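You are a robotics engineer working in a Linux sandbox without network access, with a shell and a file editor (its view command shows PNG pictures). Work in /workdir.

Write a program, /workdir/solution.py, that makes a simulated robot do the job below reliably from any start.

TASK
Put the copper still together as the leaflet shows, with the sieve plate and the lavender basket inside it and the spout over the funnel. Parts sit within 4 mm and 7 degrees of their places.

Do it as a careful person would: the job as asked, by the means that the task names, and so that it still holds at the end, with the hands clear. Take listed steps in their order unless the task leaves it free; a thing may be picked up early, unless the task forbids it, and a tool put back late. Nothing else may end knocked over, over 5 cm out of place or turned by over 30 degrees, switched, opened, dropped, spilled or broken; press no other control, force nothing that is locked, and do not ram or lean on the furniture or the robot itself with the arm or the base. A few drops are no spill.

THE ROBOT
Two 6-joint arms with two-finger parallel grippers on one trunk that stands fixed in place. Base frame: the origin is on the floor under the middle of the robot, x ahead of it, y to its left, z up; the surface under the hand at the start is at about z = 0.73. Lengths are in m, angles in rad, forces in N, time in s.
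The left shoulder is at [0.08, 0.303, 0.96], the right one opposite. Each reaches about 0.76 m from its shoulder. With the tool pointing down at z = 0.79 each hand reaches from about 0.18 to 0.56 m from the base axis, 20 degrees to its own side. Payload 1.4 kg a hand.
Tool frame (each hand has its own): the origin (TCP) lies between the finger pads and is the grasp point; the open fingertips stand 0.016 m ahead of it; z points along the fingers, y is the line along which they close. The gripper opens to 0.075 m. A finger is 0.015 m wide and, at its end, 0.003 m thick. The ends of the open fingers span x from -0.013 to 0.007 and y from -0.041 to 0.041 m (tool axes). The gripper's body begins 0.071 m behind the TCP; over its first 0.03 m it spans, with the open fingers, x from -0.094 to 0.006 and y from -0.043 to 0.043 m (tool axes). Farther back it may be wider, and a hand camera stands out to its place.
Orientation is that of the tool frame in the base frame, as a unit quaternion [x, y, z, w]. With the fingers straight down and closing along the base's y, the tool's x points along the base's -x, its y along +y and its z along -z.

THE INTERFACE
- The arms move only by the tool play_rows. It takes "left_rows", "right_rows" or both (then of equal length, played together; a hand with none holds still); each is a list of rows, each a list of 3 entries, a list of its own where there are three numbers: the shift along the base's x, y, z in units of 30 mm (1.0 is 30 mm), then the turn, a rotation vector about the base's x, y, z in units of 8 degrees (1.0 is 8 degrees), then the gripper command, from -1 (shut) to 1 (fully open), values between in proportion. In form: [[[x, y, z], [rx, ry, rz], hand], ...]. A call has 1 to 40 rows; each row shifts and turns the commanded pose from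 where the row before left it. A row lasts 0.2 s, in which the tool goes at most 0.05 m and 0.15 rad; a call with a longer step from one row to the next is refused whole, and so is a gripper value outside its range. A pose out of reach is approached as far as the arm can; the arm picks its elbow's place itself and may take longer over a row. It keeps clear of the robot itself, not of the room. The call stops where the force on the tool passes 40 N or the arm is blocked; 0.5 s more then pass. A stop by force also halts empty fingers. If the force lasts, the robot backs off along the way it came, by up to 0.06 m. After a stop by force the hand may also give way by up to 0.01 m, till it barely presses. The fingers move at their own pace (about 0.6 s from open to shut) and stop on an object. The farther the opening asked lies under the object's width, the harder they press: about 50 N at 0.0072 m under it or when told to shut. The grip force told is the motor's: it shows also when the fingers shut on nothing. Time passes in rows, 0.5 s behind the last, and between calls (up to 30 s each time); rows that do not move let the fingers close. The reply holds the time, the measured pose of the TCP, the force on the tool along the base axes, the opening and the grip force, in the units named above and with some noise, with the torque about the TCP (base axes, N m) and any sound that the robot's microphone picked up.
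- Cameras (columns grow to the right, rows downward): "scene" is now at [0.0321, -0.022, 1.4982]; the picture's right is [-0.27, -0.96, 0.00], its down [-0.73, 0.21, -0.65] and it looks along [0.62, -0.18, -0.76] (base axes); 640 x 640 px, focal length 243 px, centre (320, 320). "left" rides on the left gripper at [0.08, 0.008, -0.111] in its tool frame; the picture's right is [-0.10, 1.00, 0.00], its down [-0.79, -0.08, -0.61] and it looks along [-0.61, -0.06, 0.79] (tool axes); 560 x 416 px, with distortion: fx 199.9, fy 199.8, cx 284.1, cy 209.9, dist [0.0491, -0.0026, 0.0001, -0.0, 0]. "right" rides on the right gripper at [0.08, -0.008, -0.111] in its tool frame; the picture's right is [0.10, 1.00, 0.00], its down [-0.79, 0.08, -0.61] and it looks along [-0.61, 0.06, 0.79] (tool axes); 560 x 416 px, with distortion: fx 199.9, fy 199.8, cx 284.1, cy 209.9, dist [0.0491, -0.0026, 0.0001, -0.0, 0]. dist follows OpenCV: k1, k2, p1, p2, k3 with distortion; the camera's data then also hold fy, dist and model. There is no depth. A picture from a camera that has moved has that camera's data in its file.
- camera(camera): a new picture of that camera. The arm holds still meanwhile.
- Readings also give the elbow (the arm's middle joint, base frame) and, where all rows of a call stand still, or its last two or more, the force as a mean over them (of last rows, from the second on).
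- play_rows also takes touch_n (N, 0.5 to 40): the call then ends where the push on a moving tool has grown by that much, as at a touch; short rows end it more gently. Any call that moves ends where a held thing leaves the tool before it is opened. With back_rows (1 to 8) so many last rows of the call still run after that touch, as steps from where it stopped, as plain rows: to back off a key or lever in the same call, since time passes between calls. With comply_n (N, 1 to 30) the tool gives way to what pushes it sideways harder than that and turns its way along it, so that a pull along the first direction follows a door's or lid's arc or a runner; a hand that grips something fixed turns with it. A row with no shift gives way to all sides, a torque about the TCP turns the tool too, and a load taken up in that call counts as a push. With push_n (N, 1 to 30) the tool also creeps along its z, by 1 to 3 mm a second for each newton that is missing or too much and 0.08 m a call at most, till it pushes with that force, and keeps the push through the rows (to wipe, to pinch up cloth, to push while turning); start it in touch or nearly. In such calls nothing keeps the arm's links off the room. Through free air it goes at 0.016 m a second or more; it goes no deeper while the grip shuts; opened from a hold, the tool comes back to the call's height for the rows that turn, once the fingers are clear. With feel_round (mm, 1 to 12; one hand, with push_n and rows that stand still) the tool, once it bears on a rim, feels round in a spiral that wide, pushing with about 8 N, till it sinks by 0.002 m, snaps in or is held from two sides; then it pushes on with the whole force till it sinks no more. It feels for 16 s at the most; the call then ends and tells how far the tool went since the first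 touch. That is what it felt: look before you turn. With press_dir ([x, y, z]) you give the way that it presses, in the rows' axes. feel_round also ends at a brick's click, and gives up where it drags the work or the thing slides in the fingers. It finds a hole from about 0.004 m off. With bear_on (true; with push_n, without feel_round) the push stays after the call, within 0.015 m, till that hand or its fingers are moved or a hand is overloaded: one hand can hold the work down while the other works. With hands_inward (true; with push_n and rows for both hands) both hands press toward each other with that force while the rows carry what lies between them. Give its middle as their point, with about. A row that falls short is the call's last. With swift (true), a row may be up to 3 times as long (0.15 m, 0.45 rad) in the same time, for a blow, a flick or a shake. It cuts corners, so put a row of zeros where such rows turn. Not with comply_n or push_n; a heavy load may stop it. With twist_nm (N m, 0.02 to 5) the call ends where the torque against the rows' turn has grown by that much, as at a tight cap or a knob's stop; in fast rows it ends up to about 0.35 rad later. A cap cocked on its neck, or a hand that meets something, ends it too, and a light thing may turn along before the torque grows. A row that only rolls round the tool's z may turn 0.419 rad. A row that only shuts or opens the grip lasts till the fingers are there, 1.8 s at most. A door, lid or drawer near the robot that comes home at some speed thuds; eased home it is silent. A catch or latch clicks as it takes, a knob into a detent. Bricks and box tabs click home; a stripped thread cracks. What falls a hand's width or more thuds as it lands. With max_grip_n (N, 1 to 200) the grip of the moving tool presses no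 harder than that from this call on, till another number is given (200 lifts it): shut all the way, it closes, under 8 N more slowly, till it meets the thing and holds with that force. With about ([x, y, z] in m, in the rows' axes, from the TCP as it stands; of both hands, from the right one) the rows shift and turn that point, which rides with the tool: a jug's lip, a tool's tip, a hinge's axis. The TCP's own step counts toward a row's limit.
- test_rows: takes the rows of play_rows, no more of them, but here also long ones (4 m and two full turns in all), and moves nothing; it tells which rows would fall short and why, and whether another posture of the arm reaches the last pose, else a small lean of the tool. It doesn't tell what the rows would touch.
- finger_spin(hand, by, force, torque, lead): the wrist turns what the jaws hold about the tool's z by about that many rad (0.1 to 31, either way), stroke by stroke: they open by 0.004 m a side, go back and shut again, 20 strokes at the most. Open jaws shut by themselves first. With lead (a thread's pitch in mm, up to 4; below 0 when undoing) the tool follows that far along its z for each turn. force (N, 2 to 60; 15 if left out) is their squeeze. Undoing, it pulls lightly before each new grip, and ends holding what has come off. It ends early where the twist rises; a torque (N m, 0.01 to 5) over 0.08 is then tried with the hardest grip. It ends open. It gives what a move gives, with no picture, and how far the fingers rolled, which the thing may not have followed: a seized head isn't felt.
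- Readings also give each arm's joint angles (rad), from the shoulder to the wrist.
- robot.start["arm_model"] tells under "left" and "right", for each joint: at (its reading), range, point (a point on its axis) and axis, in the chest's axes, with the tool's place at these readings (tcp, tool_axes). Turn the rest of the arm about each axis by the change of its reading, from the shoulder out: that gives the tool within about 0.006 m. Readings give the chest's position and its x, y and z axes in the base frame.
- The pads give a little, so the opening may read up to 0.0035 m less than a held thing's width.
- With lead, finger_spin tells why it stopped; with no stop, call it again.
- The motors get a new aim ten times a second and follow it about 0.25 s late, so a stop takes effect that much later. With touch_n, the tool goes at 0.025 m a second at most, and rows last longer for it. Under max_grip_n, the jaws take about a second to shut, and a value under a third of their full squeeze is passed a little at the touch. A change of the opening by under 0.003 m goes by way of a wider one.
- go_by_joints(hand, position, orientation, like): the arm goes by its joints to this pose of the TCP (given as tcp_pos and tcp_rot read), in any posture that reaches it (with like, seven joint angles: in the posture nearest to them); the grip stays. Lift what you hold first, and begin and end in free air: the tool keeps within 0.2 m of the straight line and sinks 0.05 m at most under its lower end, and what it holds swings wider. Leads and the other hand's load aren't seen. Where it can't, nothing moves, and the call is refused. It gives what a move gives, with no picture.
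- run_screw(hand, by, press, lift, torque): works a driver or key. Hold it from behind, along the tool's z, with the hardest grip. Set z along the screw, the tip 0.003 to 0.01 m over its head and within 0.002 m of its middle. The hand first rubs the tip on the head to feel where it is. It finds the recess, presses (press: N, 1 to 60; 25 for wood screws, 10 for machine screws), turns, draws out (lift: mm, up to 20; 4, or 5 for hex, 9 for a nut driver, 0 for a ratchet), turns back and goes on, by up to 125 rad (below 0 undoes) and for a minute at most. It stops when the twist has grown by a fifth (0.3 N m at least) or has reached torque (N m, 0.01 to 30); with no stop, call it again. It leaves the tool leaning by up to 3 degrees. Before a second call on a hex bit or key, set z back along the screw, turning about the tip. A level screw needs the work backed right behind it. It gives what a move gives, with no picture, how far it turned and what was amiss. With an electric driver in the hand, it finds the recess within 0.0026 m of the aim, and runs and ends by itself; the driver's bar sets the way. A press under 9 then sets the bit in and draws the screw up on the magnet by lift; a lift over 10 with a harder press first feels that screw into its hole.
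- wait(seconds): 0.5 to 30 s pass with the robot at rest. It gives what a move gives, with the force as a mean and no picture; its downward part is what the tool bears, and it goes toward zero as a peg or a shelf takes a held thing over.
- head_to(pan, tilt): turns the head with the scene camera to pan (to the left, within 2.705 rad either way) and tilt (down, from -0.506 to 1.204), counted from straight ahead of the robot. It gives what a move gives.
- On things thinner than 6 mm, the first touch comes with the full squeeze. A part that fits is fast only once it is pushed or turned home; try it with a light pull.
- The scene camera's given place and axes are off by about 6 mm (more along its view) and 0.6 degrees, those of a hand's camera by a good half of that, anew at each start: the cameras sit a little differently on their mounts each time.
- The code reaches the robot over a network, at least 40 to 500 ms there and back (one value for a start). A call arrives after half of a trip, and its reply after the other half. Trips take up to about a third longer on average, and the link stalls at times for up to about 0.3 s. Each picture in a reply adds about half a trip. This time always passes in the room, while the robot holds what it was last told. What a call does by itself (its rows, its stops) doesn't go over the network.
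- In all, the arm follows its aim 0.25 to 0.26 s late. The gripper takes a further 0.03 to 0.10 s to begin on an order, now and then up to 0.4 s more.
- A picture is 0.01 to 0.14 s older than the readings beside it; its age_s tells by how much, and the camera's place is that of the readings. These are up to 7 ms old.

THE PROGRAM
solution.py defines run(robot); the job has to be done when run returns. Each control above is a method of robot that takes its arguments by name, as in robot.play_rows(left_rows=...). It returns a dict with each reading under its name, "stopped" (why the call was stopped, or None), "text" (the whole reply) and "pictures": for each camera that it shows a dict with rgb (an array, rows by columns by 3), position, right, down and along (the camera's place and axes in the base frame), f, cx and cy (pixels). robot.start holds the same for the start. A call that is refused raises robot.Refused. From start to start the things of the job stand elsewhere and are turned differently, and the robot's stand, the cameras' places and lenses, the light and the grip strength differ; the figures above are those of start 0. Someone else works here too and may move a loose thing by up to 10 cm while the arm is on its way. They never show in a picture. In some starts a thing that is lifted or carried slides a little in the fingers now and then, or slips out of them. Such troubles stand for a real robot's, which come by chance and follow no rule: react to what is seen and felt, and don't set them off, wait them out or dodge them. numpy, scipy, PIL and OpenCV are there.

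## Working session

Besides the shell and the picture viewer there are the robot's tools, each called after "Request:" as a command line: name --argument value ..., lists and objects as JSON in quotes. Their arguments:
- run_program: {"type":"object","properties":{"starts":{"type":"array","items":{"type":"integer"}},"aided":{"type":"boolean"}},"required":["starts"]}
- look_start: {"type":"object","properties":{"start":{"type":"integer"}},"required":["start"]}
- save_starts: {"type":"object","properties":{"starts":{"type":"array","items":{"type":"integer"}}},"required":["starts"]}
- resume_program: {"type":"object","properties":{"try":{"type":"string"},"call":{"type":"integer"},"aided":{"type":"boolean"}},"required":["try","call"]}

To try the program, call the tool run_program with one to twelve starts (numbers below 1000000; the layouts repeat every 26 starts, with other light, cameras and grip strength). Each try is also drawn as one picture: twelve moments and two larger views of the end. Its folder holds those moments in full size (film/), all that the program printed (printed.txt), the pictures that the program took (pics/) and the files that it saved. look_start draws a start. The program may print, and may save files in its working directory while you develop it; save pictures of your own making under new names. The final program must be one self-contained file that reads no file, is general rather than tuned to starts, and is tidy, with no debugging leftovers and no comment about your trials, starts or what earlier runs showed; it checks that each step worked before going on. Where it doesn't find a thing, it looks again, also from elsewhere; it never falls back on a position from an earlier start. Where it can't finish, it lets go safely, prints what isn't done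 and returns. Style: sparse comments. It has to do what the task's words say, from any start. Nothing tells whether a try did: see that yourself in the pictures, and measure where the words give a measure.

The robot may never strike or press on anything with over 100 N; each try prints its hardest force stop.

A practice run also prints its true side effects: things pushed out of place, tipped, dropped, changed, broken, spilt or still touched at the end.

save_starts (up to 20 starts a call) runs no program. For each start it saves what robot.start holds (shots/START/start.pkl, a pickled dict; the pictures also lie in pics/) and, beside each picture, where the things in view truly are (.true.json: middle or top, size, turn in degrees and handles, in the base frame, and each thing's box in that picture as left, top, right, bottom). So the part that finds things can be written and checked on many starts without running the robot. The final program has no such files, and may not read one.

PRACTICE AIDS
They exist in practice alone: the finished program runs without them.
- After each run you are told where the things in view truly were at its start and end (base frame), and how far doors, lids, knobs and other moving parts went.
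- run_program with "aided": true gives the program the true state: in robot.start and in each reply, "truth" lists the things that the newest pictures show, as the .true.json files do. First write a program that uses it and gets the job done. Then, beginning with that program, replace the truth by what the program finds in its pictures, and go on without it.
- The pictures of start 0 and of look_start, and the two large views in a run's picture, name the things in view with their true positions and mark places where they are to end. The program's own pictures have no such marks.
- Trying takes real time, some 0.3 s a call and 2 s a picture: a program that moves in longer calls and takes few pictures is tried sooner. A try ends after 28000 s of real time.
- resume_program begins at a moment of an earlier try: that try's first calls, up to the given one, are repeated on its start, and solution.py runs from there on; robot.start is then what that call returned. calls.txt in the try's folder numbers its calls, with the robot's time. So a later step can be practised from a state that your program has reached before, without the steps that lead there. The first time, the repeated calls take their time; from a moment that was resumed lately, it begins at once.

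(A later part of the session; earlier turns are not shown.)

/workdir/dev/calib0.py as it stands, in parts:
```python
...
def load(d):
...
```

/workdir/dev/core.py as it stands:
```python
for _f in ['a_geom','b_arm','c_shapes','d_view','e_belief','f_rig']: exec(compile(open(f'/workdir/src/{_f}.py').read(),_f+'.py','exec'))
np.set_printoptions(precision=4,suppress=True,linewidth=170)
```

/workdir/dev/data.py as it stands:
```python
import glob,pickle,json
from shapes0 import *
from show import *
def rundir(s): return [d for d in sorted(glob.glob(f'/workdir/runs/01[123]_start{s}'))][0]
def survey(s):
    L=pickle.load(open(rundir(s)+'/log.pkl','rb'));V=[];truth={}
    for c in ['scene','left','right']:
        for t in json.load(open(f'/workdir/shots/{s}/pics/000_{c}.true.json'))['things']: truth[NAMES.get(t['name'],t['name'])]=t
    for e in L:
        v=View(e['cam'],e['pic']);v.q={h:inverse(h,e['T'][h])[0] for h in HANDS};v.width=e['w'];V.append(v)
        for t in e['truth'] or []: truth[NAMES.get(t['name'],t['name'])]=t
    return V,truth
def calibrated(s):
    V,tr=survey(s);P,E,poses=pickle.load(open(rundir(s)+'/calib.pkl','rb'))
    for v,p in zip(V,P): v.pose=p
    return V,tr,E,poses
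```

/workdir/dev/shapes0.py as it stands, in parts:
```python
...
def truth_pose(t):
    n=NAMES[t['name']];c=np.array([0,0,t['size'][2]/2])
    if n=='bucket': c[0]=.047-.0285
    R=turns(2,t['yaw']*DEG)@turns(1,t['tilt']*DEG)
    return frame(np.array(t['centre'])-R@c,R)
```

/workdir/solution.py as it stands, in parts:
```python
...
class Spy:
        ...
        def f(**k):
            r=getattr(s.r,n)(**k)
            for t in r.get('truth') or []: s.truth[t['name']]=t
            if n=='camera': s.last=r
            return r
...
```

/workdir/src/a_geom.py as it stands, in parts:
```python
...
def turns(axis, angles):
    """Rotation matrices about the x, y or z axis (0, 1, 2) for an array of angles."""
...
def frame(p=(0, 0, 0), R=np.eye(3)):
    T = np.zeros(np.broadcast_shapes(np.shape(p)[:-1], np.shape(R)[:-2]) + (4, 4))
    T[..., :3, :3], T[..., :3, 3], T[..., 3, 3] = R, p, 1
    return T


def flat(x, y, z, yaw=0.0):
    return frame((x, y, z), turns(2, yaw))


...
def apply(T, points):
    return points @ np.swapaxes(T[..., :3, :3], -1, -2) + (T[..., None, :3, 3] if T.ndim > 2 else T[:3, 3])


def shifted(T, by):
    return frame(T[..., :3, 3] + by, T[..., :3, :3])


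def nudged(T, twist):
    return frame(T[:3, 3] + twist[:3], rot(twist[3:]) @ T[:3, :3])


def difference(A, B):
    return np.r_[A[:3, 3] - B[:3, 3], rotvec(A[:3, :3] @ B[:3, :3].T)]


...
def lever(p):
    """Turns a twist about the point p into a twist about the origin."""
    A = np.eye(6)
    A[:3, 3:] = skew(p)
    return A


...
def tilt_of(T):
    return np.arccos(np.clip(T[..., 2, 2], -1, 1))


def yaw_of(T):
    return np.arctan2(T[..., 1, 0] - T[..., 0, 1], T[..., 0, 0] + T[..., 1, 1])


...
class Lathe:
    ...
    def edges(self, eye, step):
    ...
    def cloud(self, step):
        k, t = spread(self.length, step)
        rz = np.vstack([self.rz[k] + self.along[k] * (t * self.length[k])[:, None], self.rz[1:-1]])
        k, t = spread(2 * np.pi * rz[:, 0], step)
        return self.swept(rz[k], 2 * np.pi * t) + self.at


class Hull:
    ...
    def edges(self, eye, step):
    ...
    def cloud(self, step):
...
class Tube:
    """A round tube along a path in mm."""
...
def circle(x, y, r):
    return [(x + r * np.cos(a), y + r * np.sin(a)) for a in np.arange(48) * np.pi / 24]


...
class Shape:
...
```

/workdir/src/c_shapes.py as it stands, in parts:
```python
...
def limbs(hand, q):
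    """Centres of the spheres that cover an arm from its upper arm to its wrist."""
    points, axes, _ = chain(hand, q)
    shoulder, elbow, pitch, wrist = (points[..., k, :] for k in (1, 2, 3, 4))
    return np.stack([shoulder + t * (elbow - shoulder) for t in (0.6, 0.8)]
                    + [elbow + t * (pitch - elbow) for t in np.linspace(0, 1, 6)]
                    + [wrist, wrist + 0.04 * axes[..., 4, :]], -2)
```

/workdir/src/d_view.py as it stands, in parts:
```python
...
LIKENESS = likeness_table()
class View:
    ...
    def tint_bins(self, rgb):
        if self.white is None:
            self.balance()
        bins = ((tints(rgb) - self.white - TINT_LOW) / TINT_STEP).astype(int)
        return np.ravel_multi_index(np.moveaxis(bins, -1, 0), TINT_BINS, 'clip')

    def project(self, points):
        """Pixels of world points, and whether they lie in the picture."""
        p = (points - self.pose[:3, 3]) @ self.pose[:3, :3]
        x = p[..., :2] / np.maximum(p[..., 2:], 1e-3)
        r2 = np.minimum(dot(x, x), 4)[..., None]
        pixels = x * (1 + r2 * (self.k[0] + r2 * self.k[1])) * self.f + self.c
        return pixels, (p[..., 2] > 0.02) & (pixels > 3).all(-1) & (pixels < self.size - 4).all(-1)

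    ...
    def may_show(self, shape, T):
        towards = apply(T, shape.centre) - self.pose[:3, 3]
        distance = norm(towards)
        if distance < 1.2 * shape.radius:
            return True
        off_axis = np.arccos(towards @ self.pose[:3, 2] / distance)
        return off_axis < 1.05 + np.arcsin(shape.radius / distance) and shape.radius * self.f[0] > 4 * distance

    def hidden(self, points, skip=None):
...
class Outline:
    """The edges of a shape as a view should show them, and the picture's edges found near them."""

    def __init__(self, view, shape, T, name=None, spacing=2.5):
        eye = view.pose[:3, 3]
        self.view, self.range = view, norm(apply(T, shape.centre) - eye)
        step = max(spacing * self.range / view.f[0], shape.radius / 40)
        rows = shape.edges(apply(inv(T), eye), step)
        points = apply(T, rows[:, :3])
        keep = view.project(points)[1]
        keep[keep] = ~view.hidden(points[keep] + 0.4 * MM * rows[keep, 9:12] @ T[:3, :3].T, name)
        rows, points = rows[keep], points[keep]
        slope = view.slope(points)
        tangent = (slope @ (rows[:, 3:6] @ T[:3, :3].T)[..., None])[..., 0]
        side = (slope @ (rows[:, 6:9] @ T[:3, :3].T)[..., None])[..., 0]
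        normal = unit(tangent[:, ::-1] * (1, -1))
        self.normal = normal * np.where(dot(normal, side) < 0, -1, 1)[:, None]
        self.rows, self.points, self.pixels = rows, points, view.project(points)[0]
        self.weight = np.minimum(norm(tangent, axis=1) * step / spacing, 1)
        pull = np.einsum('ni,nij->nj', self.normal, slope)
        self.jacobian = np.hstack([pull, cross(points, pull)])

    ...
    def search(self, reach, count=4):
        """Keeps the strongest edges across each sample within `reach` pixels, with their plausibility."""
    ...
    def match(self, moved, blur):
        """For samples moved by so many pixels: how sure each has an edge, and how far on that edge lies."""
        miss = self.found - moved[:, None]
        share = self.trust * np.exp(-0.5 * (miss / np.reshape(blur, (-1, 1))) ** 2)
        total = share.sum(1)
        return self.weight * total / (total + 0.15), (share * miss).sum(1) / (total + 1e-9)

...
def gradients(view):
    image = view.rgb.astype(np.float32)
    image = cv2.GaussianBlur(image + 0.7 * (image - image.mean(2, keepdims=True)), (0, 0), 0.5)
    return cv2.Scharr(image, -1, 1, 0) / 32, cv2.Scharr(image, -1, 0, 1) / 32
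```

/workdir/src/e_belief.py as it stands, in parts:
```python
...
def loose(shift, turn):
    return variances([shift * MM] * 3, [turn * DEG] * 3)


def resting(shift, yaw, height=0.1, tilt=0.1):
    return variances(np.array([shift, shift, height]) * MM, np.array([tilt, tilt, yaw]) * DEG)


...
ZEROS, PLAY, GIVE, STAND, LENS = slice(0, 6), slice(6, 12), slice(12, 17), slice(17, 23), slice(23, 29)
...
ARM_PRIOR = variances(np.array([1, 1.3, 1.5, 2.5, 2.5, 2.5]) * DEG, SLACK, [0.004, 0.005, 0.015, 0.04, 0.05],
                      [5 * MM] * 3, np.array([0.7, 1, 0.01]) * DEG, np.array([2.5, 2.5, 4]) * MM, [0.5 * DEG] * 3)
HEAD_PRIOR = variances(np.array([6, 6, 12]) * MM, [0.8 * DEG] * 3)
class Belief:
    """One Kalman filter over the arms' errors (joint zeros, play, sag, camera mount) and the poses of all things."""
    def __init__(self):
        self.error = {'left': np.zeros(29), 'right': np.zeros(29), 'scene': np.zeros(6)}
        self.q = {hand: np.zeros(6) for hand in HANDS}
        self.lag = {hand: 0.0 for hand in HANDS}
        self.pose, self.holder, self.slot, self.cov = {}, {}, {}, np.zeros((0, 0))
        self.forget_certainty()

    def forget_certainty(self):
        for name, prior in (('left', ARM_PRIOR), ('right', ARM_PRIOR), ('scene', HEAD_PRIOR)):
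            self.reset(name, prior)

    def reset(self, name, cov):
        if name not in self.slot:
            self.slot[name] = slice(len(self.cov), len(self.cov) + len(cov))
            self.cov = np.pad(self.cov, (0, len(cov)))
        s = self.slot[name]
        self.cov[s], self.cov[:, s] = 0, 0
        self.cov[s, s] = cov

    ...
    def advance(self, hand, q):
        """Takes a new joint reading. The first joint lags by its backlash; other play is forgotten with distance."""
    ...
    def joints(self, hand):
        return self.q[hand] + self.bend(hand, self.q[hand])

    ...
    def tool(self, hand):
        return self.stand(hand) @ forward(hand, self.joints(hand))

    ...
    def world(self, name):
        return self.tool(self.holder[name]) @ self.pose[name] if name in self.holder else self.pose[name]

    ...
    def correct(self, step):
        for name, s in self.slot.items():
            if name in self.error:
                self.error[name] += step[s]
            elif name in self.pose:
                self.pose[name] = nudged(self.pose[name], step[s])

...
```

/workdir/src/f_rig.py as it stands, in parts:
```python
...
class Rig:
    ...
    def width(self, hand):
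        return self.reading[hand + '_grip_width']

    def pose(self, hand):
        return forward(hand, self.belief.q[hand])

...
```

View /workdir/pics/a.png

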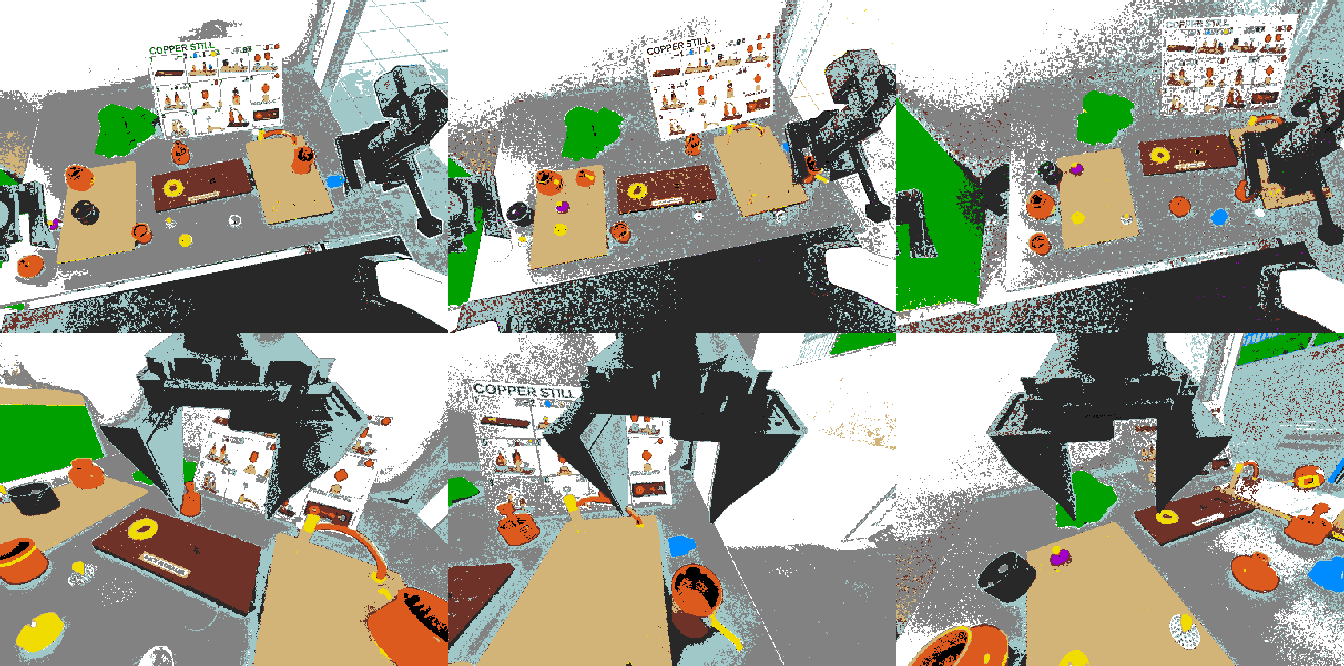

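```bash
cd /workdir; cat > src/g_find.py <<'E'


# ---------------------------------------------------------------- finding things

SUPPORTS = ('table', 'base', 'boiler board', 'cooler board')
LEVELS = TABLE + np.array([0, 4, 8, 12, 16]) * MM


def grid(centre, half, step, levels):
    xs, ys = (c + np.arange(-round(h / step), round(h / step) + 1) * step for c, h in zip(centre, half))
    return np.stack(np.meshgrid(xs, ys, levels, indexing='ij'), -1)


class Clues:
    """What a view offers to a search: edges by direction, colours, and the pixels that nothing explains yet."""

    def __init__(self, view):
        self.view, self.bins = view, view.tint_bins(cv2.blur(view.rgb, (2, 2)) if view.name in HANDS else view.rgb)
        gx, gy = gradients(view)
        xx, xy, yy = dot(gx, gx), dot(gx, gy), dot(gy, gy)
        across = [np.sqrt(np.maximum(c * c * xx + 2 * c * s * xy + s * s * yy, 0)).astype(np.float32)
                  for c, s in turns(2, np.arange(8) * np.pi / 8)[:, :2, 0]]
        strength = (np.maximum(across[d] - 1.5 * across[d - 4], 0) for d in range(8))
        self.edges = np.array([cv2.dilate(e / (e + 10), np.ones((3, 3))) for e in strength], np.float16)
        self.busy = np.clip(np.sqrt(xx + yy) / 15 - 0.3, 0, 1)
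        self.free = None

    def explain(self, layout):
        view = self.view
        view.blockers, free = layout, np.ones(view.rgb.shape[:2], np.uint8)
        for name, shape, T in layout:
            if name in SUPPORTS:
                for p in Outline(view, shape, T, name, 2).pixels:
                    cv2.circle(free, p.round().astype(int), 2, 0, -1)
            elif view.may_show(shape, T):
                for hull in shape.hulls:
                    corners = cv2.convexHull(view.project(apply(T, hull))[0].round().astype(np.int32))
                    cv2.fillConvexPoly(free, corners, 0)
                    cv2.polylines(free, [corners], True, 0, 2)
        self.free = free

    def interest(self, shape, points):
        """How much unexplained detail in the shape's colours lies where these points show, and whether they show."""
        likeness = LIKENESS[shape.colours].max(0)[self.bins]
        image = likeness * self.free * (self.busy if shape.radius < 0.1 else 1)
        blur = min(shape.radius / 3, 0.04) * self.view.f[0] / (self.view.pose[2, 3] - TABLE + 0.05)
        image, room = (cv2.GaussianBlur(a.astype(np.float32), (0, 0), blur) for a in (image, self.free))
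        pixels, inside = self.view.project(points)
        x, y = np.moveaxis(pixels.astype(int) * inside[..., None], -1, 0)
        return np.sqrt(image[y, x] / (room[y, x] + 0.05)), inside * room[y, x]

    def scan(self, shape, T, shifts):
        """The evidence for the shape at each small shift from a pose."""
        outline = Outline(self.view, shape, T, spacing=3, alone=True)
        centre, (width, height) = apply(T, shape.centre), self.view.size
        moves = np.rint(self.view.project(centre + shifts)[0] - self.view.project(centre)[0]).astype(int) @ (1, width)
        on, near, far = ((np.rint(outline.pixels + s * outline.normal).astype(int) @ (1, width) + moves[:, None])
                         .clip(0, width * height - 1) for s in (0, -2, 2))
        direction = np.rint(np.arctan2(*outline.normal.T[::-1]) * 8 / np.pi).astype(int) % 8
        fits = self.edges.reshape(8, -1)[direction, on].astype(np.float32)
        for at, colour in ((near, outline.rows[:, 12]), (far, outline.rows[:, 13])):
            fits *= 0.15 + 0.85 * LIKENESS[colour.astype(int), self.bins.ravel()[at]]
        return ((fits - 0.2) * self.free.ravel()[on]) @ outline.weight


def fit(shape, T, prior, views):
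    """Refines a pose on the edges of several views. Returns it with its support and the number of edges behind that."""
    total, firm = np.zeros(6), np.linalg.inv(prior)
    for reach, blurs in ((6, (3, 2, 1.5)), (3, (1.5, 1, 0.8)), (2, (0.8, 0.7))):
        outlines = [o.search(reach) for o in (Outline(view, shape, T) for view in views) if len(o)]
        slopes, step = [o.jacobian @ lever(apply(T, shape.centre)) for o in outlines], np.zeros(6)
        for blur in blurs:
            H, b = firm.copy(), -firm @ (total + step)
            for outline, J in zip(outlines, slopes):
                sure, miss = outline.match(J @ step, blur)
                H, b = H + 0.5 * (J.T * sure) @ J / blur ** 2, b + 0.5 * (J.T * sure) @ miss / blur ** 2
            step += np.linalg.solve(H, b)
        T, total = nudged(T @ frame(shape.centre), step) @ frame(-shape.centre), total + step
    weight = sum(o.weight.sum() for o in outlines)
    return T, sum(o.match(J @ step, 0.8)[0].sum() for o, J in zip(outlines, slopes)) / (weight + 10), weight


def seeds(shape, clues, places, count):
    """The most promising of these places (x, y, level, 3) for the middle of a shape."""
    values, shares = zip(*(c.interest(shape, places) for c in clues))
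    score = (np.sum(np.multiply(values, shares), 0) / (np.sum(shares, 0) + 0.7)).max(2)
    found = []
    for _ in range(count):
        best = places[np.unravel_index(score.argmax(), score.shape)][0, :2]
        score[norm(places[:, :, 0, :2] - best, axis=-1) < (0.022 if shape.radius < 0.1 else 0.035)] = 0
        found.append(best)
    return found


def best_views(clues, point, count):
    def merit(clue):
        pixel, inside = clue.view.project(point)
        x, y = np.clip(pixel.astype(int), 8, clue.view.size - 8)
        return inside * (0.02 + clue.free[y - 8:y + 8, x - 8:x + 8].mean()) / norm(point - clue.view.pose[:3, 3])
    return [c for c in sorted(clues, key=merit, reverse=True)[:count] if merit(c) > 0]


def candidates(shape, clues, spots, rotations, levels, prior, keep):
    """Fitted poses near these spots, as (support, edges, pose), best first."""
    reach, step = (0.016, 0.002) if shape.radius < 0.1 else (0.024, 0.004)
    shifts = grid((0, 0), (reach, reach), step, np.array(levels) - levels[0]).reshape(-1, 3)
    rough = []
    for spot in spots:
        views = best_views(clues, np.r_[spot, levels[0] + shape.centre[2]], 3 if shape.radius < 0.1 else 4)
        for R in rotations if views else ():
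            T = frame(np.r_[spot - (R @ shape.centre)[:2], levels[0] - (np.vstack(shape.hulls) @ R[2]).min()], R)
            score = sum(c.scan(shape, T, shifts) for c in views)
            rough.append((score.max(), shifted(T, shifts[score.argmax()])))
    rough.sort(key=lambda r: -r[0])
    tried, fitted = [], []
    for score, T in rough:
        if len(tried) < keep and not any(norm(difference(T, U) * (1, 1, 1, 0.02, 0.02, 0.02)) < 0.007 for U in tried):
            tried.append(T)
            T, support, weight = fit(shape, T, prior, [c.view for c in best_views(clues, apply(T, shape.centre), 5)])
            fitted.append((support, weight, T))
    return sorted(fitted, key=lambda f: -f[0])
E
python - <<'E'
p='/workdir/src/d_view.py';s=open(p).read()
s=s.replace("name=None, spacing=2.5):","name=None, spacing=2.5, alone=False):").replace("        keep[keep] = ~view.hidden(","        if not alone:\n            keep[keep] = ~view.hidden(")
open(p,'w').write(s)
E
sed -i "s/'f_rig'\]/'f_rig','g_find']/" dev/core.py; cd dev; cat > t_big.py <<'E'
from data import *
import sys,time
def robot_shapes(B,v):
    out=[('platform:',PLATFORM,np.eye(4))]
    for h in HANDS:
        T=B.tool(h)
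        out+=[(h+':%d'%s if v.name==h else h+':',FINGERS[s],T@frame((0,s*v.width[h]/2,0))) for s in (1,-1)]+[(h+':',PALM,T)]
        if v.name!=h: out+=[(h+':',CAMERAS[h],T),(h+':',Shape(Tube(limbs(h,B.joints(h))/MM,LIMB_RADIUS/MM,ANY),step=.06),np.eye(4))]
    return out
if __name__=='__main__':
  for s in map(int,sys.argv[1:]):
    V,tr=survey(s);B=Belief();v=V[0];t0=time.time()
    for h in HANDS: B.advance(h,v.q[h])
    v.blockers=robot_shapes(B,v);c=Clues(v);c.explain(v.blockers);out='%d '%s
    area=grid((.45,-.15),(.25,.6),.005,[TABLE+.014])
    for n,spots,yaws in [('base',4,np.arange(0,360,6)),('boiler board',8,np.arange(0,180,6)),('leaflet',grid((.75,-.3),(.15,.35),.05,[0])[...,:2].reshape(-1,2),np.arange(-114,-65,6)),('table',grid((.55,-.15),(.15,.25),.05,[0])[...,:2].reshape(-1,2),[0])]:
        sh=SHAPES[n]
        if np.isscalar(spots): spots=seeds(sh,[c],area,spots)
        F=candidates(sh,[c],spots,turns(2,np.array(yaws)*DEG),[TABLE],resting(10,4),4);T=F[0][2]
        out+='| %s %.2f/%.2f '%(n[:3],F[0][0],F[1][0])
        if n in tr: d=difference(T,truth_pose(tr[n]));out+='e%.0f y%.0f '%(norm(d[:3])*1e3,d[5]/DEG)
        else: out+='%.3f %.3f y%.0f '%(*T[:2,3],yaw_of(T)/DEG)
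        c.explain(v.blockers+[(n,sh,T)])
    print(out,'%.1fs'%(time.time()-t0))
E
export OMP_NUM_THREADS=1; (python t_big.py $(seq 0 2 25) >/tmp/a & python t_big.py $(seq 1 2 25) >/tmp/b; wait); sort -n /tmp/a /tmp/b
```

```text
0 | bas 0.18/0.16 e570 y-91 | boi 0.60/0.59 e17 y180 | lea 0.71/0.71 0.855 -0.362 y-87 | tab 0.60/0.49 0.627 -0.224 y0  6.3s
1 | bas 0.23/0.21 e502 y5 | boi 0.67/0.46 e8 y180 | lea 0.70/0.70 0.757 -0.569 y-86 | tab 0.66/0.51 0.620 -0.317 y-1  4.9s
2 | bas 0.67/0.66 e4 y-1 | boi 0.68/0.68 e2 y180 | lea 0.72/0.71 0.787 -0.319 y-84 | tab 0.65/0.52 0.562 -0.170 y-1  3.9s
3 | bas 0.70/0.69 e14 y-0 | boi 0.74/0.73 e22 y180 | lea 0.72/0.72 0.788 -0.151 y-90 | tab 0.63/0.62 0.571 0.052 y-1  4.9s
4 | bas 0.19/0.17 e422 y-64 | boi 0.64/0.63 e7 y-179 | lea 0.67/0.64 0.817 -0.257 y-88 | tab 0.59/0.59 0.614 -0.110 y1  4.7s
5 | bas 0.70/0.69 e7 y-0 | boi 0.64/0.54 e4 y180 | lea 0.75/0.75 0.836 -0.372 y-96 | tab 0.67/0.49 0.611 -0.218 y-0  4.9s
6 | bas 0.72/0.71 e12 y0 | boi 0.70/0.70 e13 y-180 | lea 0.76/0.73 0.737 -0.312 y-87 | tab 0.66/0.57 0.551 -0.110 y0  4.7s
7 | bas 0.68/0.67 e3 y1 | boi 0.64/0.50 e4 y-180 | lea 0.73/0.73 0.806 -0.256 y-91 | tab 0.63/0.63 0.611 -0.113 y0  5.4s
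8 | bas 0.66/0.65 e7 y-1 | boi 0.60/0.45 e11 y179 | lea 0.69/0.69 0.826 -0.506 y-107 | tab 0.67/0.55 0.618 -0.318 y-1  4.1s
9 | bas 0.70/0.69 e11 y-0 | boi 0.58/0.52 e567 y180 | lea 0.69/0.69 0.758 -0.198 y-94 | tab 0.50/0.45 0.545 -0.000 y-0  5.0s
10 | bas 0.15/0.15 e581 y90 | boi 0.73/0.72 e11 y180 | lea 0.75/0.75 0.763 -0.467 y-86 | tab 0.62/0.48 0.566 -0.259 y-0  5.3s
11 | bas 0.35/0.33 e324 y99 | boi 0.60/0.58 e7 y180 | lea 0.71/0.71 0.665 -0.145 y-91 | tab 0.49/0.49 0.513 0.034 y0  6.1s
12 | bas 0.69/0.68 e10 y-0 | boi 0.71/0.71 e9 y180 | lea 0.73/0.73 0.760 -0.482 y-97 | tab 0.65/0.55 0.556 -0.275 y-0  4.4s
13 | bas 0.16/0.15 e424 y98 | boi 0.67/0.66 e559 y-180 | lea 0.69/0.68 0.813 -0.139 y-93 | tab 0.66/0.55 0.578 0.053 y0  4.4s
14 | bas 0.24/0.24 e403 y117 | boi 0.63/0.56 e580 y179 | lea 0.72/0.65 0.670 -0.140 y-85 | tab 0.49/0.47 0.523 0.025 y0  4.0s
15 | bas 0.15/0.14 e493 y-81 | boi 0.66/0.65 e614 y-178 | lea 0.69/0.69 0.760 -0.257 y-82 | tab 0.61/0.59 0.565 -0.068 y-0  4.7s
16 | bas 0.75/0.53 e7 y-0 | boi 0.63/0.50 e586 y179 | lea 0.76/0.75 0.775 -0.218 y-82 | tab 0.65/0.57 0.559 -0.024 y-0  4.6s
17 | bas 0.72/0.72 e15 y1 | boi 0.68/0.67 e18 y-180 | lea 0.75/0.75 0.790 -0.237 y-80 | tab 0.64/0.60 0.605 -0.003 y1  4.4s
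18 | bas 0.66/0.48 e9 y-1 | boi 0.63/0.51 e6 y180 | lea 0.76/0.76 0.793 -0.396 y-81 | tab 0.69/0.55 0.609 -0.223 y-0  5.0s
19 | bas 0.69/0.52 e9 y1 | boi 0.71/0.71 e10 y-180 | lea 0.72/0.72 0.779 -0.321 y-88 | tab 0.64/0.52 0.556 -0.164 y0  4.2s
20 | bas 0.70/0.69 e9 y0 | boi 0.61/0.51 e7 y-180 | lea 0.78/0.78 0.844 -0.334 y-86 | tab 0.71/0.56 0.614 -0.217 y0  5.6s
21 | bas 0.74/0.52 e4 y-0 | boi 0.67/0.60 e7 y180 | lea 0.74/0.74 0.804 -0.149 y-99 | tab 0.64/0.56 0.568 0.031 y-1  5.1s
22 | bas 0.69/0.58 e9 y-1 | boi 0.64/0.63 e578 y180 | lea 0.76/0.76 0.751 -0.113 y-91 | tab 0.71/0.71 0.570 0.015 y-1  5.1s
23 | bas 0.28/0.27 e438 y158 | boi 0.67/0.66 e109 y180 | lea 0.72/0.61 0.641 -0.259 y-92 | tab 0.55/0.50 0.462 -0.123 y-1  4.1s
24 | bas 0.24/0.22 e127 y-179 | boi 0.59/0.51 e5 y-179 | lea 0.74/0.72 0.733 -0.121 y-98 | tab 0.52/0.51 0.536 0.031 y1  4.4s
25 | bas 0.70/0.70 e4 y0 | boi 0.75/0.74 e6 y-179 | lea 0.68/0.67 0.742 -0.216 y-88 | tab 0.65/0.59 0.566 -0.064 y0  4.2s
```

```bash
cd /workdir; python - <<'E'
p='/workdir/src/g_find.py';s=open(p).read()
s=s.replace("""        likeness = LIKENESS[shape.colours].max(0)[self.bins]
        image = likeness * self.free""","""        colours = [c for c in shape.colours if c not in (WHITE, STEEL)] or [ANY]
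        image = (LIKENESS[colours].max(0) ** 3)[self.bins] * self.free""")
open(p,'w').write(s)
E
cat > src/h_world.py <<'E'


# ---------------------------------------------------------------- the world as believed

BOARDS = ('boiler board', 'cooler board')
SURE = 0.42  # share of a thing's edges that a picture must confirm


def spins(count, period=2 * np.pi):
    return turns(2, np.arange(count) * period / count)


def tipped(tilts, count):
    return [R @ turns(1, tilt * DEG) for tilt in tilts for R in spins(count)]


def rest_tilts(name):
    """The tilts other than upright at which a part can lie on a level surface, in degrees."""
    hull = ConvexHull(np.vstack(SHAPES[name].hulls))
    middle = SHAPES[name].cloud.mean(0)
    angles = np.arange(0, 181, 2)
    heights = ((middle - hull.points) @ turns(1, angles * DEG)[:, 2].T).max(0)
    return [a for k, a in enumerate(angles) if a > 20 and heights[k] <= heights[k - 8:k + 9].min()]


class World:
    def __init__(self):
        self.belief, self.cloth = Belief(), np.zeros((0, 3))

    def layout(self, view):
        """Name, shape and pose of all that a view may show. A name that ends in a colon only hides things."""
        belief = self.belief
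        return [(name, SHAPES[name], belief.world(name)) for name in belief.pose] + self.robot_layout(view)

    def robot_layout(self, view):
        layout = [('platform:', PLATFORM, np.eye(4))]
        for hand in HANDS:
            T, own = self.belief.tool(hand), view.name == hand
            layout += [(f'{hand}:{side}' if own else ':', shape, T @ frame(Y * side * view.width[hand] / 2))
                       for side, shape in FINGERS.items()] + [(':', PALM, T)]
            if not own:
                arm = Tube(limbs(hand, self.belief.joints(hand)) / MM, LIMB_RADIUS / MM, ANY)
                layout += [(':', CAMERAS[hand], T), (':', Shape(arm, step=0.06), np.eye(4))]
        return layout

    def observe(self, view, wanted=None):
        seen = self.belief.observe(view, self.layout, wanted)
        view.fixed = [entry for entry in view.blockers if ':' in entry[0]]
        return seen

    def review(self, views):
        """Goes through the pictures again, now that more is known of what they show."""
        belief, now = self.belief, dict(self.belief.q)
        belief.forget_certainty()
        for name, T in belief.pose.items():
            belief.reset(name, self.doubt(name, T))
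        for view in views:
            for hand in HANDS:
                belief.advance(hand, view.q[hand])
            self.observe(view)
        for hand in HANDS:
            belief.advance(hand, now[hand])

    @staticmethod
    def doubt(name, T):
        if name not in PARTS:
            return resting(15, 3)
        return resting(3, 10, 2) if tilt_of(T) < 1e-3 else loose(3, 8)

    def explain(self, clues, without=()):
        things = [(n, SHAPES[n], self.belief.world(n)) for n in self.belief.pose if n not in without]
        for clue in clues:
            clue.explain(things + clue.view.fixed)

    def places(self, step, heights):
        return grid(self.belief.pose['table'][:2, 3] - (0.07, 0), (0.28, 0.53), step, TABLE + np.array(heights))

    def find_fixture(self, name, clues):
        shape = SHAPES[name]
        self.explain(clues, [name])
        if name == 'table':
            spots, rotations = grid((0.55, -0.15), (0.2, 0.3), 0.05, [0]).reshape(-1, 3)[:, :2], spins(1)
        elif name == 'leaflet':
            spots = grid(self.belief.pose['table'][:2, 3] + (0.2, -0.1), (0.1, 0.3), 0.05, [0]).reshape(-1, 3)[:, :2]
            rotations = turns(2, np.arange(-120, -59, 6) * DEG)
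        else:
            spots, rotations = seeds(shape, clues, self.places(0.005, [0.014]), 5), spins(60)
        return candidates(shape, clues, spots, rotations, [TABLE], resting(10, 4), 5)

    def place_fixture(self, name, clues):
        found = self.find_fixture(name, clues)
        if found and found[0][0] > SURE:
            self.belief.put(name, flat(*found[0][2][:2, 3], TABLE, yaw_of(found[0][2])), resting(15, 3))

    def find_boards(self, clues):
        self.explain(clues, BOARDS)
        places = self.places(0.005, [0.014])
        left = places[0, :, 0, 1] > self.belief.pose['table'][1, 3]
        for name, side in zip(BOARDS, (left, ~left)):
            spots = seeds(SHAPES[name], clues, places[:, side], 3)
            found = candidates(SHAPES[name], clues, spots, spins(30, np.pi), [TABLE], resting(10, 4), 3)
            if found:
                views = [clue.view for clue in clues]
                fits = [fit(SHAPES[name], found[0][2] @ frame(R=R), resting(10, 4), views) for R in spins(2)]
                T, support, _ = max(fits, key=lambda f: f[1])
                if support > SURE:
                    self.belief.put(name, flat(*T[:2, 3], TABLE, yaw_of(T)), resting(15, 3))
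E
sed -i "s/'g_find'\]/'g_find','h_world']/" dev/core.py; cd dev; cat > t_big.py <<'E'
from data import *
import sys,time
for s in map(int,sys.argv[1:]):
    V,tr=survey(s);W=World();B=W.belief;v=V[0];t0=time.time();P=pickle.load(open(rundir(s)+'/calib.pkl','rb'))[0]
    for h in HANDS: B.advance(h,v.q[h])
    v.fixed=v.blockers=W.robot_layout(v);c=Clues(v);out='%d '%s
    for n in ('table','base','leaflet'): W.place_fixture(n,[c])
    def cam(): 
        d=np.array([difference(v.pose,p) for v,p in zip(V,P)][1:-1]);return '| cam %.1f %.1f/%.2f %.2f '%(np.median(norm(d[:,:3],axis=1))*1e3,norm(d[:,:3],axis=1).max()*1e3,np.median(norm(d[:,3:],axis=1))/DEG,norm(d[:,3:],axis=1).max()/DEG)
    out+='%d '%len(B.pose)
    W.review(V);out+=cam();W.review(V);out+=cam()+'%.0fs '%(time.time()-t0)
    C=[Clues(v) for v in V];W.find_boards(C);W.review(V);out+=cam()
    for n in ('base',)+BOARDS:
        if n in B.pose: d=difference(B.pose[n],truth_pose(tr[n]));out+='| %.1f %.1f y%.1f '%(*d[:2]*1e3,d[5]/DEG)
    print(out,'%.0fs'%(time.time()-t0),flush=True)
    pickle.dump(([(v.pose,v.white) for v in V],B),open(rundir(s)+'/stage1.pkl','wb'))
E
export OMP_NUM_THREADS=1; (python t_big.py $(seq 0 2 25) >/tmp/a & python t_big.py $(seq 1 2 25) >/tmp/b; wait); sort -n /tmp/a /tmp/b
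```

```text
0 3 | cam 15.2 18.4/1.31 1.74 | cam 8.7 12.1/0.62 0.79 6s | cam 8.5 11.3/0.73 0.82 | 6.3 2.3 y0.2 | -79.4 7.7 y-179.9 | -55.0 -3.6 y-178.8  14s
1 3 | cam 10.2 12.3/0.84 1.29 | cam 9.5 13.6/1.04 1.25 5s | cam 10.5 13.0/1.17 1.41 | 7.8 7.9 y0.9 | -39.6 52.2 y-88.8 | -50.0 7.7 y-178.4  14s
2 3 | cam 4.3 6.4/0.33 0.56 | cam 4.5 7.1/0.25 0.48 6s | cam 3.3 4.9/0.38 0.56 | -3.6 -1.0 y-0.4 | -1.9 -1.9 y-179.9 | -84.2 1.0 y179.5  15s
3 3 | cam 6.8 10.2/1.86 4.12 | cam 3.5 10.6/0.46 0.62 6s | cam 2.0 3.3/0.21 0.42 | 1.3 0.9 y-0.3 | -76.7 0.7 y-0.2  15s
4 3 | cam 5.0 8.4/0.96 1.28 | cam 7.8 10.2/0.95 1.44 7s | cam 6.9 9.7/0.83 1.24 | 6.9 3.2 y0.9 | -77.3 2.0 y-179.5  17s
5 3 | cam 6.0 9.9/0.27 0.36 | cam 8.3 9.6/0.25 0.40 7s | cam 9.7 12.2/0.43 0.71 | -7.0 0.8 y-0.2 | -35.6 1.2 y0.2  17s
6 3 | cam 13.0 20.4/0.45 1.33 | cam 8.2 12.9/0.56 0.83 7s | cam 4.6 10.8/0.62 0.84 | 2.6 -0.7 y-0.6 | 5.6 -0.5 y179.4 | -0.6 -0.4 y-0.7  17s
7 3 | cam 8.3 14.6/0.53 0.94 | cam 10.6 15.0/0.71 0.99 6s | cam 10.5 15.4/0.51 0.76 | 10.1 4.5 y0.8 | 8.1 3.2 y0.7 | 12.2 4.4 y0.9  16s
8 3 | cam 6.6 7.8/0.61 0.89 | cam 9.3 13.3/0.52 0.76 6s | cam 7.6 9.0/0.38 0.57 | 2.7 -7.3 y0.1 | 3.5 -7.2 y179.9 | -77.9 -6.1 y179.7  15s
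10 3 | cam 8.8 13.4/1.00 1.33 | cam 8.3 10.7/1.21 1.51 7s | cam 7.3 10.6/1.03 1.13 | -2.7 7.3 y0.9 | -7.0 6.5 y0.9 | -74.3 5.6 y-179.1  17s
12 3 | cam 4.5 7.8/0.68 0.93 | cam 5.4 8.7/0.73 1.19 7s | cam 5.9 8.5/0.88 1.26 | -0.9 -5.0 y-1.2 | 4.0 -4.0 y-0.9 | -84.3 -1.5 y178.9  17s
14 3 | cam 8.2 11.4/0.81 1.56 | cam 9.0 10.6/0.50 1.54 7s | cam 5.1 8.7/0.37 0.76 | 1.7 -4.5 y-0.6 | -70.0 -6.5 y179.9 | -53.0 -3.8 y179.1  16s
16 3 | cam 5.7 10.2/0.54 1.13 | cam 4.1 8.0/0.46 0.86 7s | cam 5.4 7.2/0.27 0.51 | -5.1 1.4 y-0.4 | -107.2 -0.0 y-0.6  16s
18 3 | cam 4.9 5.8/0.33 0.67 | cam 4.4 6.5/0.44 0.68 6s | cam 3.2 5.2/0.41 0.57 | 1.5 -0.7 y-0.2 | -80.4 -1.2 y-179.8  15s
20 3 | cam 5.3 9.3/0.41 0.68 | cam 6.3 10.6/0.45 0.75 6s | cam 6.9 10.9/0.48 0.70 | 6.4 4.5 y0.1 | -91.0 4.2 y0.3  15s
22 3 | cam 4.4 10.7/0.26 0.81 | cam 3.7 9.1/0.29 0.83 6s | cam 5.2 10.6/0.37 0.88 | 0.0 -6.2 y-0.6 | -79.3 -4.6 y179.4  15s
24 3 | cam 11.2 15.0/2.28 4.08 | cam 15.0 24.9/2.31 4.30 6s | cam 20.9 35.9/2.78 4.74 | -11.5 -3.7 y0.1  15sTraceback (most recent call last):
  File "/workdir/dev/t_big.py", line 7, in <module>
    for n in ('table','base','leaflet'): W.place_fixture(n,[c])
                                         ~~~~~~~~~~~~~~~^^^^^^^
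  File "h_world.py", line 91, in place_fixture
  File "h_world.py", line 87, in find_fixture
  File "h_world.py", line 76, in places
KeyError: 'table'
```

```bash
cd /workdir; python - <<'E'
p='/workdir/src/g_find.py';s=open(p).read()
s=s.replace("""        blur = min(shape.radius / 3, 0.04) * self.view.f[0] / (self.view.pose[2, 3] - TABLE + 0.05)
        image, room = (cv2.GaussianBlur(a.astype(np.float32), (0, 0), blur) for a in (image, self.free))
""","""        blur = min(shape.radius / 4, 0.01) * self.view.f[0] / (self.view.pose[2, 3] - TABLE + 0.05)
        image, room = (cv2.GaussianBlur(a.astype(np.float32), (0, 0), blur) for a in (image, self.free))
""")
s=s.replace("""+ 0.7)).max(2)
""","""+ 0.7)).max(2)
    score = cv2.GaussianBlur(score, (0, 0), 1 if shape.radius < 0.1 else 12, borderType=cv2.BORDER_CONSTANT)
""")
open(p,'w').write(s)
p='/workdir/src/e_belief.py';s=open(p).read()
s=s.replace('''    def forget_certainty(self):
        for name, prior in (('left', ARM_PRIOR), ('right', ARM_PRIOR), ('scene', HEAD_PRIOR)):
            self.reset(name, prior)
''','''    def forget_certainty(self):
        """Makes room for going through the same pictures again, without drifting from the nominal robot."""
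        priors = {'left': ARM_PRIOR, 'right': ARM_PRIOR, 'scene': HEAD_PRIOR}
        if self.start:
            self.correct(-sum(self.cov[:, self.slot[name]] @ (self.start[name] / np.diag(priors[name])) for name in priors))
        for name, prior in priors.items():
            self.reset(name, prior)
            self.error[name][PLAY] = 0
            self.start[name] = self.error[name].copy()
''').replace("self.pose, self.holder, self.slot, self.cov = {}, {}, {}, np.zeros((0, 0))","self.pose, self.holder, self.slot, self.start, self.cov = {}, {}, {}, {}, np.zeros((0, 0))")
open(p,'w').write(s)
p='/workdir/src/h_world.py';s=open(p).read()
s=s.replace("found[0][0] > SURE:","found[0][0] > (SURE if name != 'table' else 0.2):")
open(p,'w').write(s)
E
cd dev; sed -i "s/    out+='%d '%len(B.pose)/    W.find_boards([c]);out+='%d '%len(B.pose)/" t_big.py
export OMP_NUM_THREADS=1; (python t_big.py $(seq 0 2 25) >/tmp/a & python t_big.py $(seq 1 2 25) >/tmp/b; wait); sort -n /tmp/a /tmp/b
```

```text
0 4 | cam 6.5 9.2/0.36 0.86 | cam 6.9 9.3/0.51 0.77 7s | cam 4.7 7.8/0.56 0.66 | 4.1 3.1 y-0.0 | 1.7 2.2 y-179.7 | 6.6 2.1 y0.9  15s
1 4 | cam 9.7 11.5/0.67 1.29 | cam 9.5 11.1/0.84 1.33 7s | cam 8.4 11.2/0.62 1.00 | 3.8 8.9 y0.3 | 0.8 8.8 y0.8 | 8.0 8.2 y0.9  15s
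2 4 | cam 2.6 6.5/0.58 1.03 | cam 3.5 7.7/0.53 0.94 7s | cam 2.9 5.6/0.35 0.44 | -3.5 -0.5 y-0.4 | -1.9 -1.3 y-179.9 | -5.3 0.4 y-0.3  16s
3 5 | cam 7.8 10.6/0.24 0.46 | cam 3.0 4.7/0.23 0.34 7s | cam 1.5 3.2/0.13 0.26 | -0.2 0.8 y-0.1 | 0.2 0.6 y-0.1 | -51.7 0.3 y-180.0  16s
4 5 | cam 6.3 11.1/0.82 1.27 | cam 5.2 10.6/0.76 1.40 7s | cam 6.1 11.0/0.77 1.33 | 5.7 3.8 y0.9 | 1.7 3.4 y-179.3 | 9.1 5.3 y0.6  15s
5 4 | cam 7.9 10.5/0.42 0.88 | cam 7.6 10.2/0.44 0.64 7s | cam 9.5 12.8/0.67 0.81 | -10.1 -1.2 y-0.7 | -6.7 -0.7 y-0.4  15s
6 5 | cam 12.0 17.5/0.33 0.82 | cam 4.4 10.3/0.68 0.89 7s | cam 4.9 10.0/0.90 1.07 | -0.1 -3.8 y-0.9 | 4.4 -3.3 y-0.9 | -4.8 -3.2 y-1.0  15s
7 5 | cam 5.5 13.0/0.35 0.58 | cam 9.8 13.2/0.37 0.68 7s | cam 11.7 16.3/0.49 0.79 | 10.5 4.7 y0.8 | 8.2 3.0 y-179.2 | 12.8 4.7 y0.9  15s
8 4 | cam 6.7 8.1/0.59 0.84 | cam 9.5 11.1/0.68 0.77 6s | cam 8.7 9.5/0.22 0.52 | 4.4 -7.2 y0.1 | 5.1 -7.0 y-0.2 | 3.3 -6.7 y-0.2  14s
9 5 | cam 7.4 8.7/0.36 0.70 | cam 5.0 6.4/0.58 1.04 7s | cam 7.8 9.4/0.50 0.79 | -6.9 5.7 y0.7 | -46.6 4.9 y-179.7 | -5.0 5.6 y0.4  15s
10 4 | cam 8.2 13.6/0.71 1.09 | cam 8.0 9.9/0.97 1.46 8s | cam 7.4 9.3/1.06 1.14 | -3.1 7.3 y1.0 | -7.4 6.3 y-179.1 | 1.4 7.1 y1.0  16s
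11 5 | cam 3.6 5.0/0.25 0.39 | cam 5.4 6.0/0.13 0.35 8s | cam 4.6 7.2/0.41 0.60 | -4.8 0.4 y-0.8 | -2.9 0.8 y-0.5 | -6.8 0.8 y-0.7  17s
12 4 | cam 4.5 7.5/0.80 0.99 | cam 4.4 6.9/0.73 0.89 7s | cam 4.6 8.2/0.67 0.81 | 3.3 -3.2 y-0.9 | 6.4 -2.2 y179.3 | 0.0 -2.1 y-0.8  16s
13 5 | cam 6.3 8.4/0.33 0.71 | cam 5.0 6.1/0.21 0.45 7s | cam 4.8 8.5/0.42 0.58 | -5.3 0.8 y-0.8 | -3.7 0.6 y179.6 | -7.2 0.5 y-0.4  15s
14 5 | cam 7.8 9.5/0.21 0.87 | cam 7.0 8.3/0.38 0.73 7s | cam 5.7 6.9/0.39 0.63 | -0.5 -5.5 y-0.7 | 1.6 -6.4 y-0.4 | -3.3 -5.8 y179.0  15s
15 5 | cam 15.3 18.9/0.73 1.38 | cam 10.3 17.3/0.97 1.09 8s | cam 8.6 10.4/0.50 0.79 | 3.8 -8.4 y-0.5 | -75.8 -7.9 y179.4 | 0.9 -8.9 y-0.8  16s
16 5 | cam 2.7 5.0/0.35 0.59 | cam 2.8 5.7/0.17 0.40 7s | cam 3.7 4.2/0.29 0.43 | -2.4 2.2 y-0.2 | -3.4 2.9 y179.9 | -2.4 2.8 y0.1  16s
17 5 | cam 16.4 19.6/0.90 1.13 | cam 15.3 21.6/1.02 1.32 7s | cam 15.0 20.1/1.02 1.38 | -14.5 6.3 y1.2 | -19.8 6.6 y0.9 | -70.1 6.0 y-179.2  15s
18 4 | cam 4.9 7.7/0.45 0.81 | cam 4.0 8.1/0.51 0.79 6s | cam 4.1 6.7/0.50 0.57 | 3.7 -0.0 y-0.1 | 2.1 -0.3 y-179.7 | 4.8 0.9 y0.4  13s
19 4 | cam 6.0 7.2/0.42 0.53 | cam 6.1 7.3/0.33 0.52 7s | cam 5.1 5.6/0.26 0.46 | -6.8 1.7 y0.7 | -7.4 0.7 y-179.9 | -6.2 1.7 y0.1  15s
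20 4 | cam 5.2 10.0/0.32 0.85 | cam 6.8 11.1/0.56 0.91 7s | cam 7.7 11.6/0.52 0.69 | 6.7 4.3 y0.2 | 4.6 4.5 y0.4 | 8.6 4.9 y0.7  14s
21 5 | cam 4.9 9.1/0.41 0.50 | cam 3.5 5.9/0.42 0.45 7s | cam 3.8 5.4/0.40 0.45 | 0.4 2.0 y-0.2 | 1.9 2.5 y179.7 | -1.3 2.4 y-0.4  15s
22 5 | cam 5.3 7.4/0.37 0.68 | cam 5.4 8.3/0.45 0.67 7s | cam 4.7 7.8/0.56 0.70 | -0.3 -6.1 y-1.0 | 3.0 -6.6 y179.3 | -3.1 -5.2 y179.3  15s
23 5 | cam 5.0 7.2/0.83 1.28 | cam 5.2 6.5/0.77 1.11 8s | cam 4.7 8.0/0.95 1.03 | -2.3 -3.1 y-0.6 | 2.7 -3.6 y179.1 | -7.0 -3.1 y-1.3  16s
24 5 | cam 4.2 8.1/0.25 0.53 | cam 4.4 7.6/0.54 0.70 8s | cam 7.0 11.3/0.86 1.03 | -6.3 -6.3 y-0.9 | -1.9 -6.9 y179.1 | -62.6 -10.4 y179.2  16s
25 5 | cam 6.3 10.6/0.31 0.60 | cam 3.9 6.7/0.48 0.61 8s | cam 3.7 7.5/0.58 0.75 | 2.0 -1.6 y-0.8 | 4.3 -2.3 y-0.5 | -1.9 -1.3 y-0.7  15s
```

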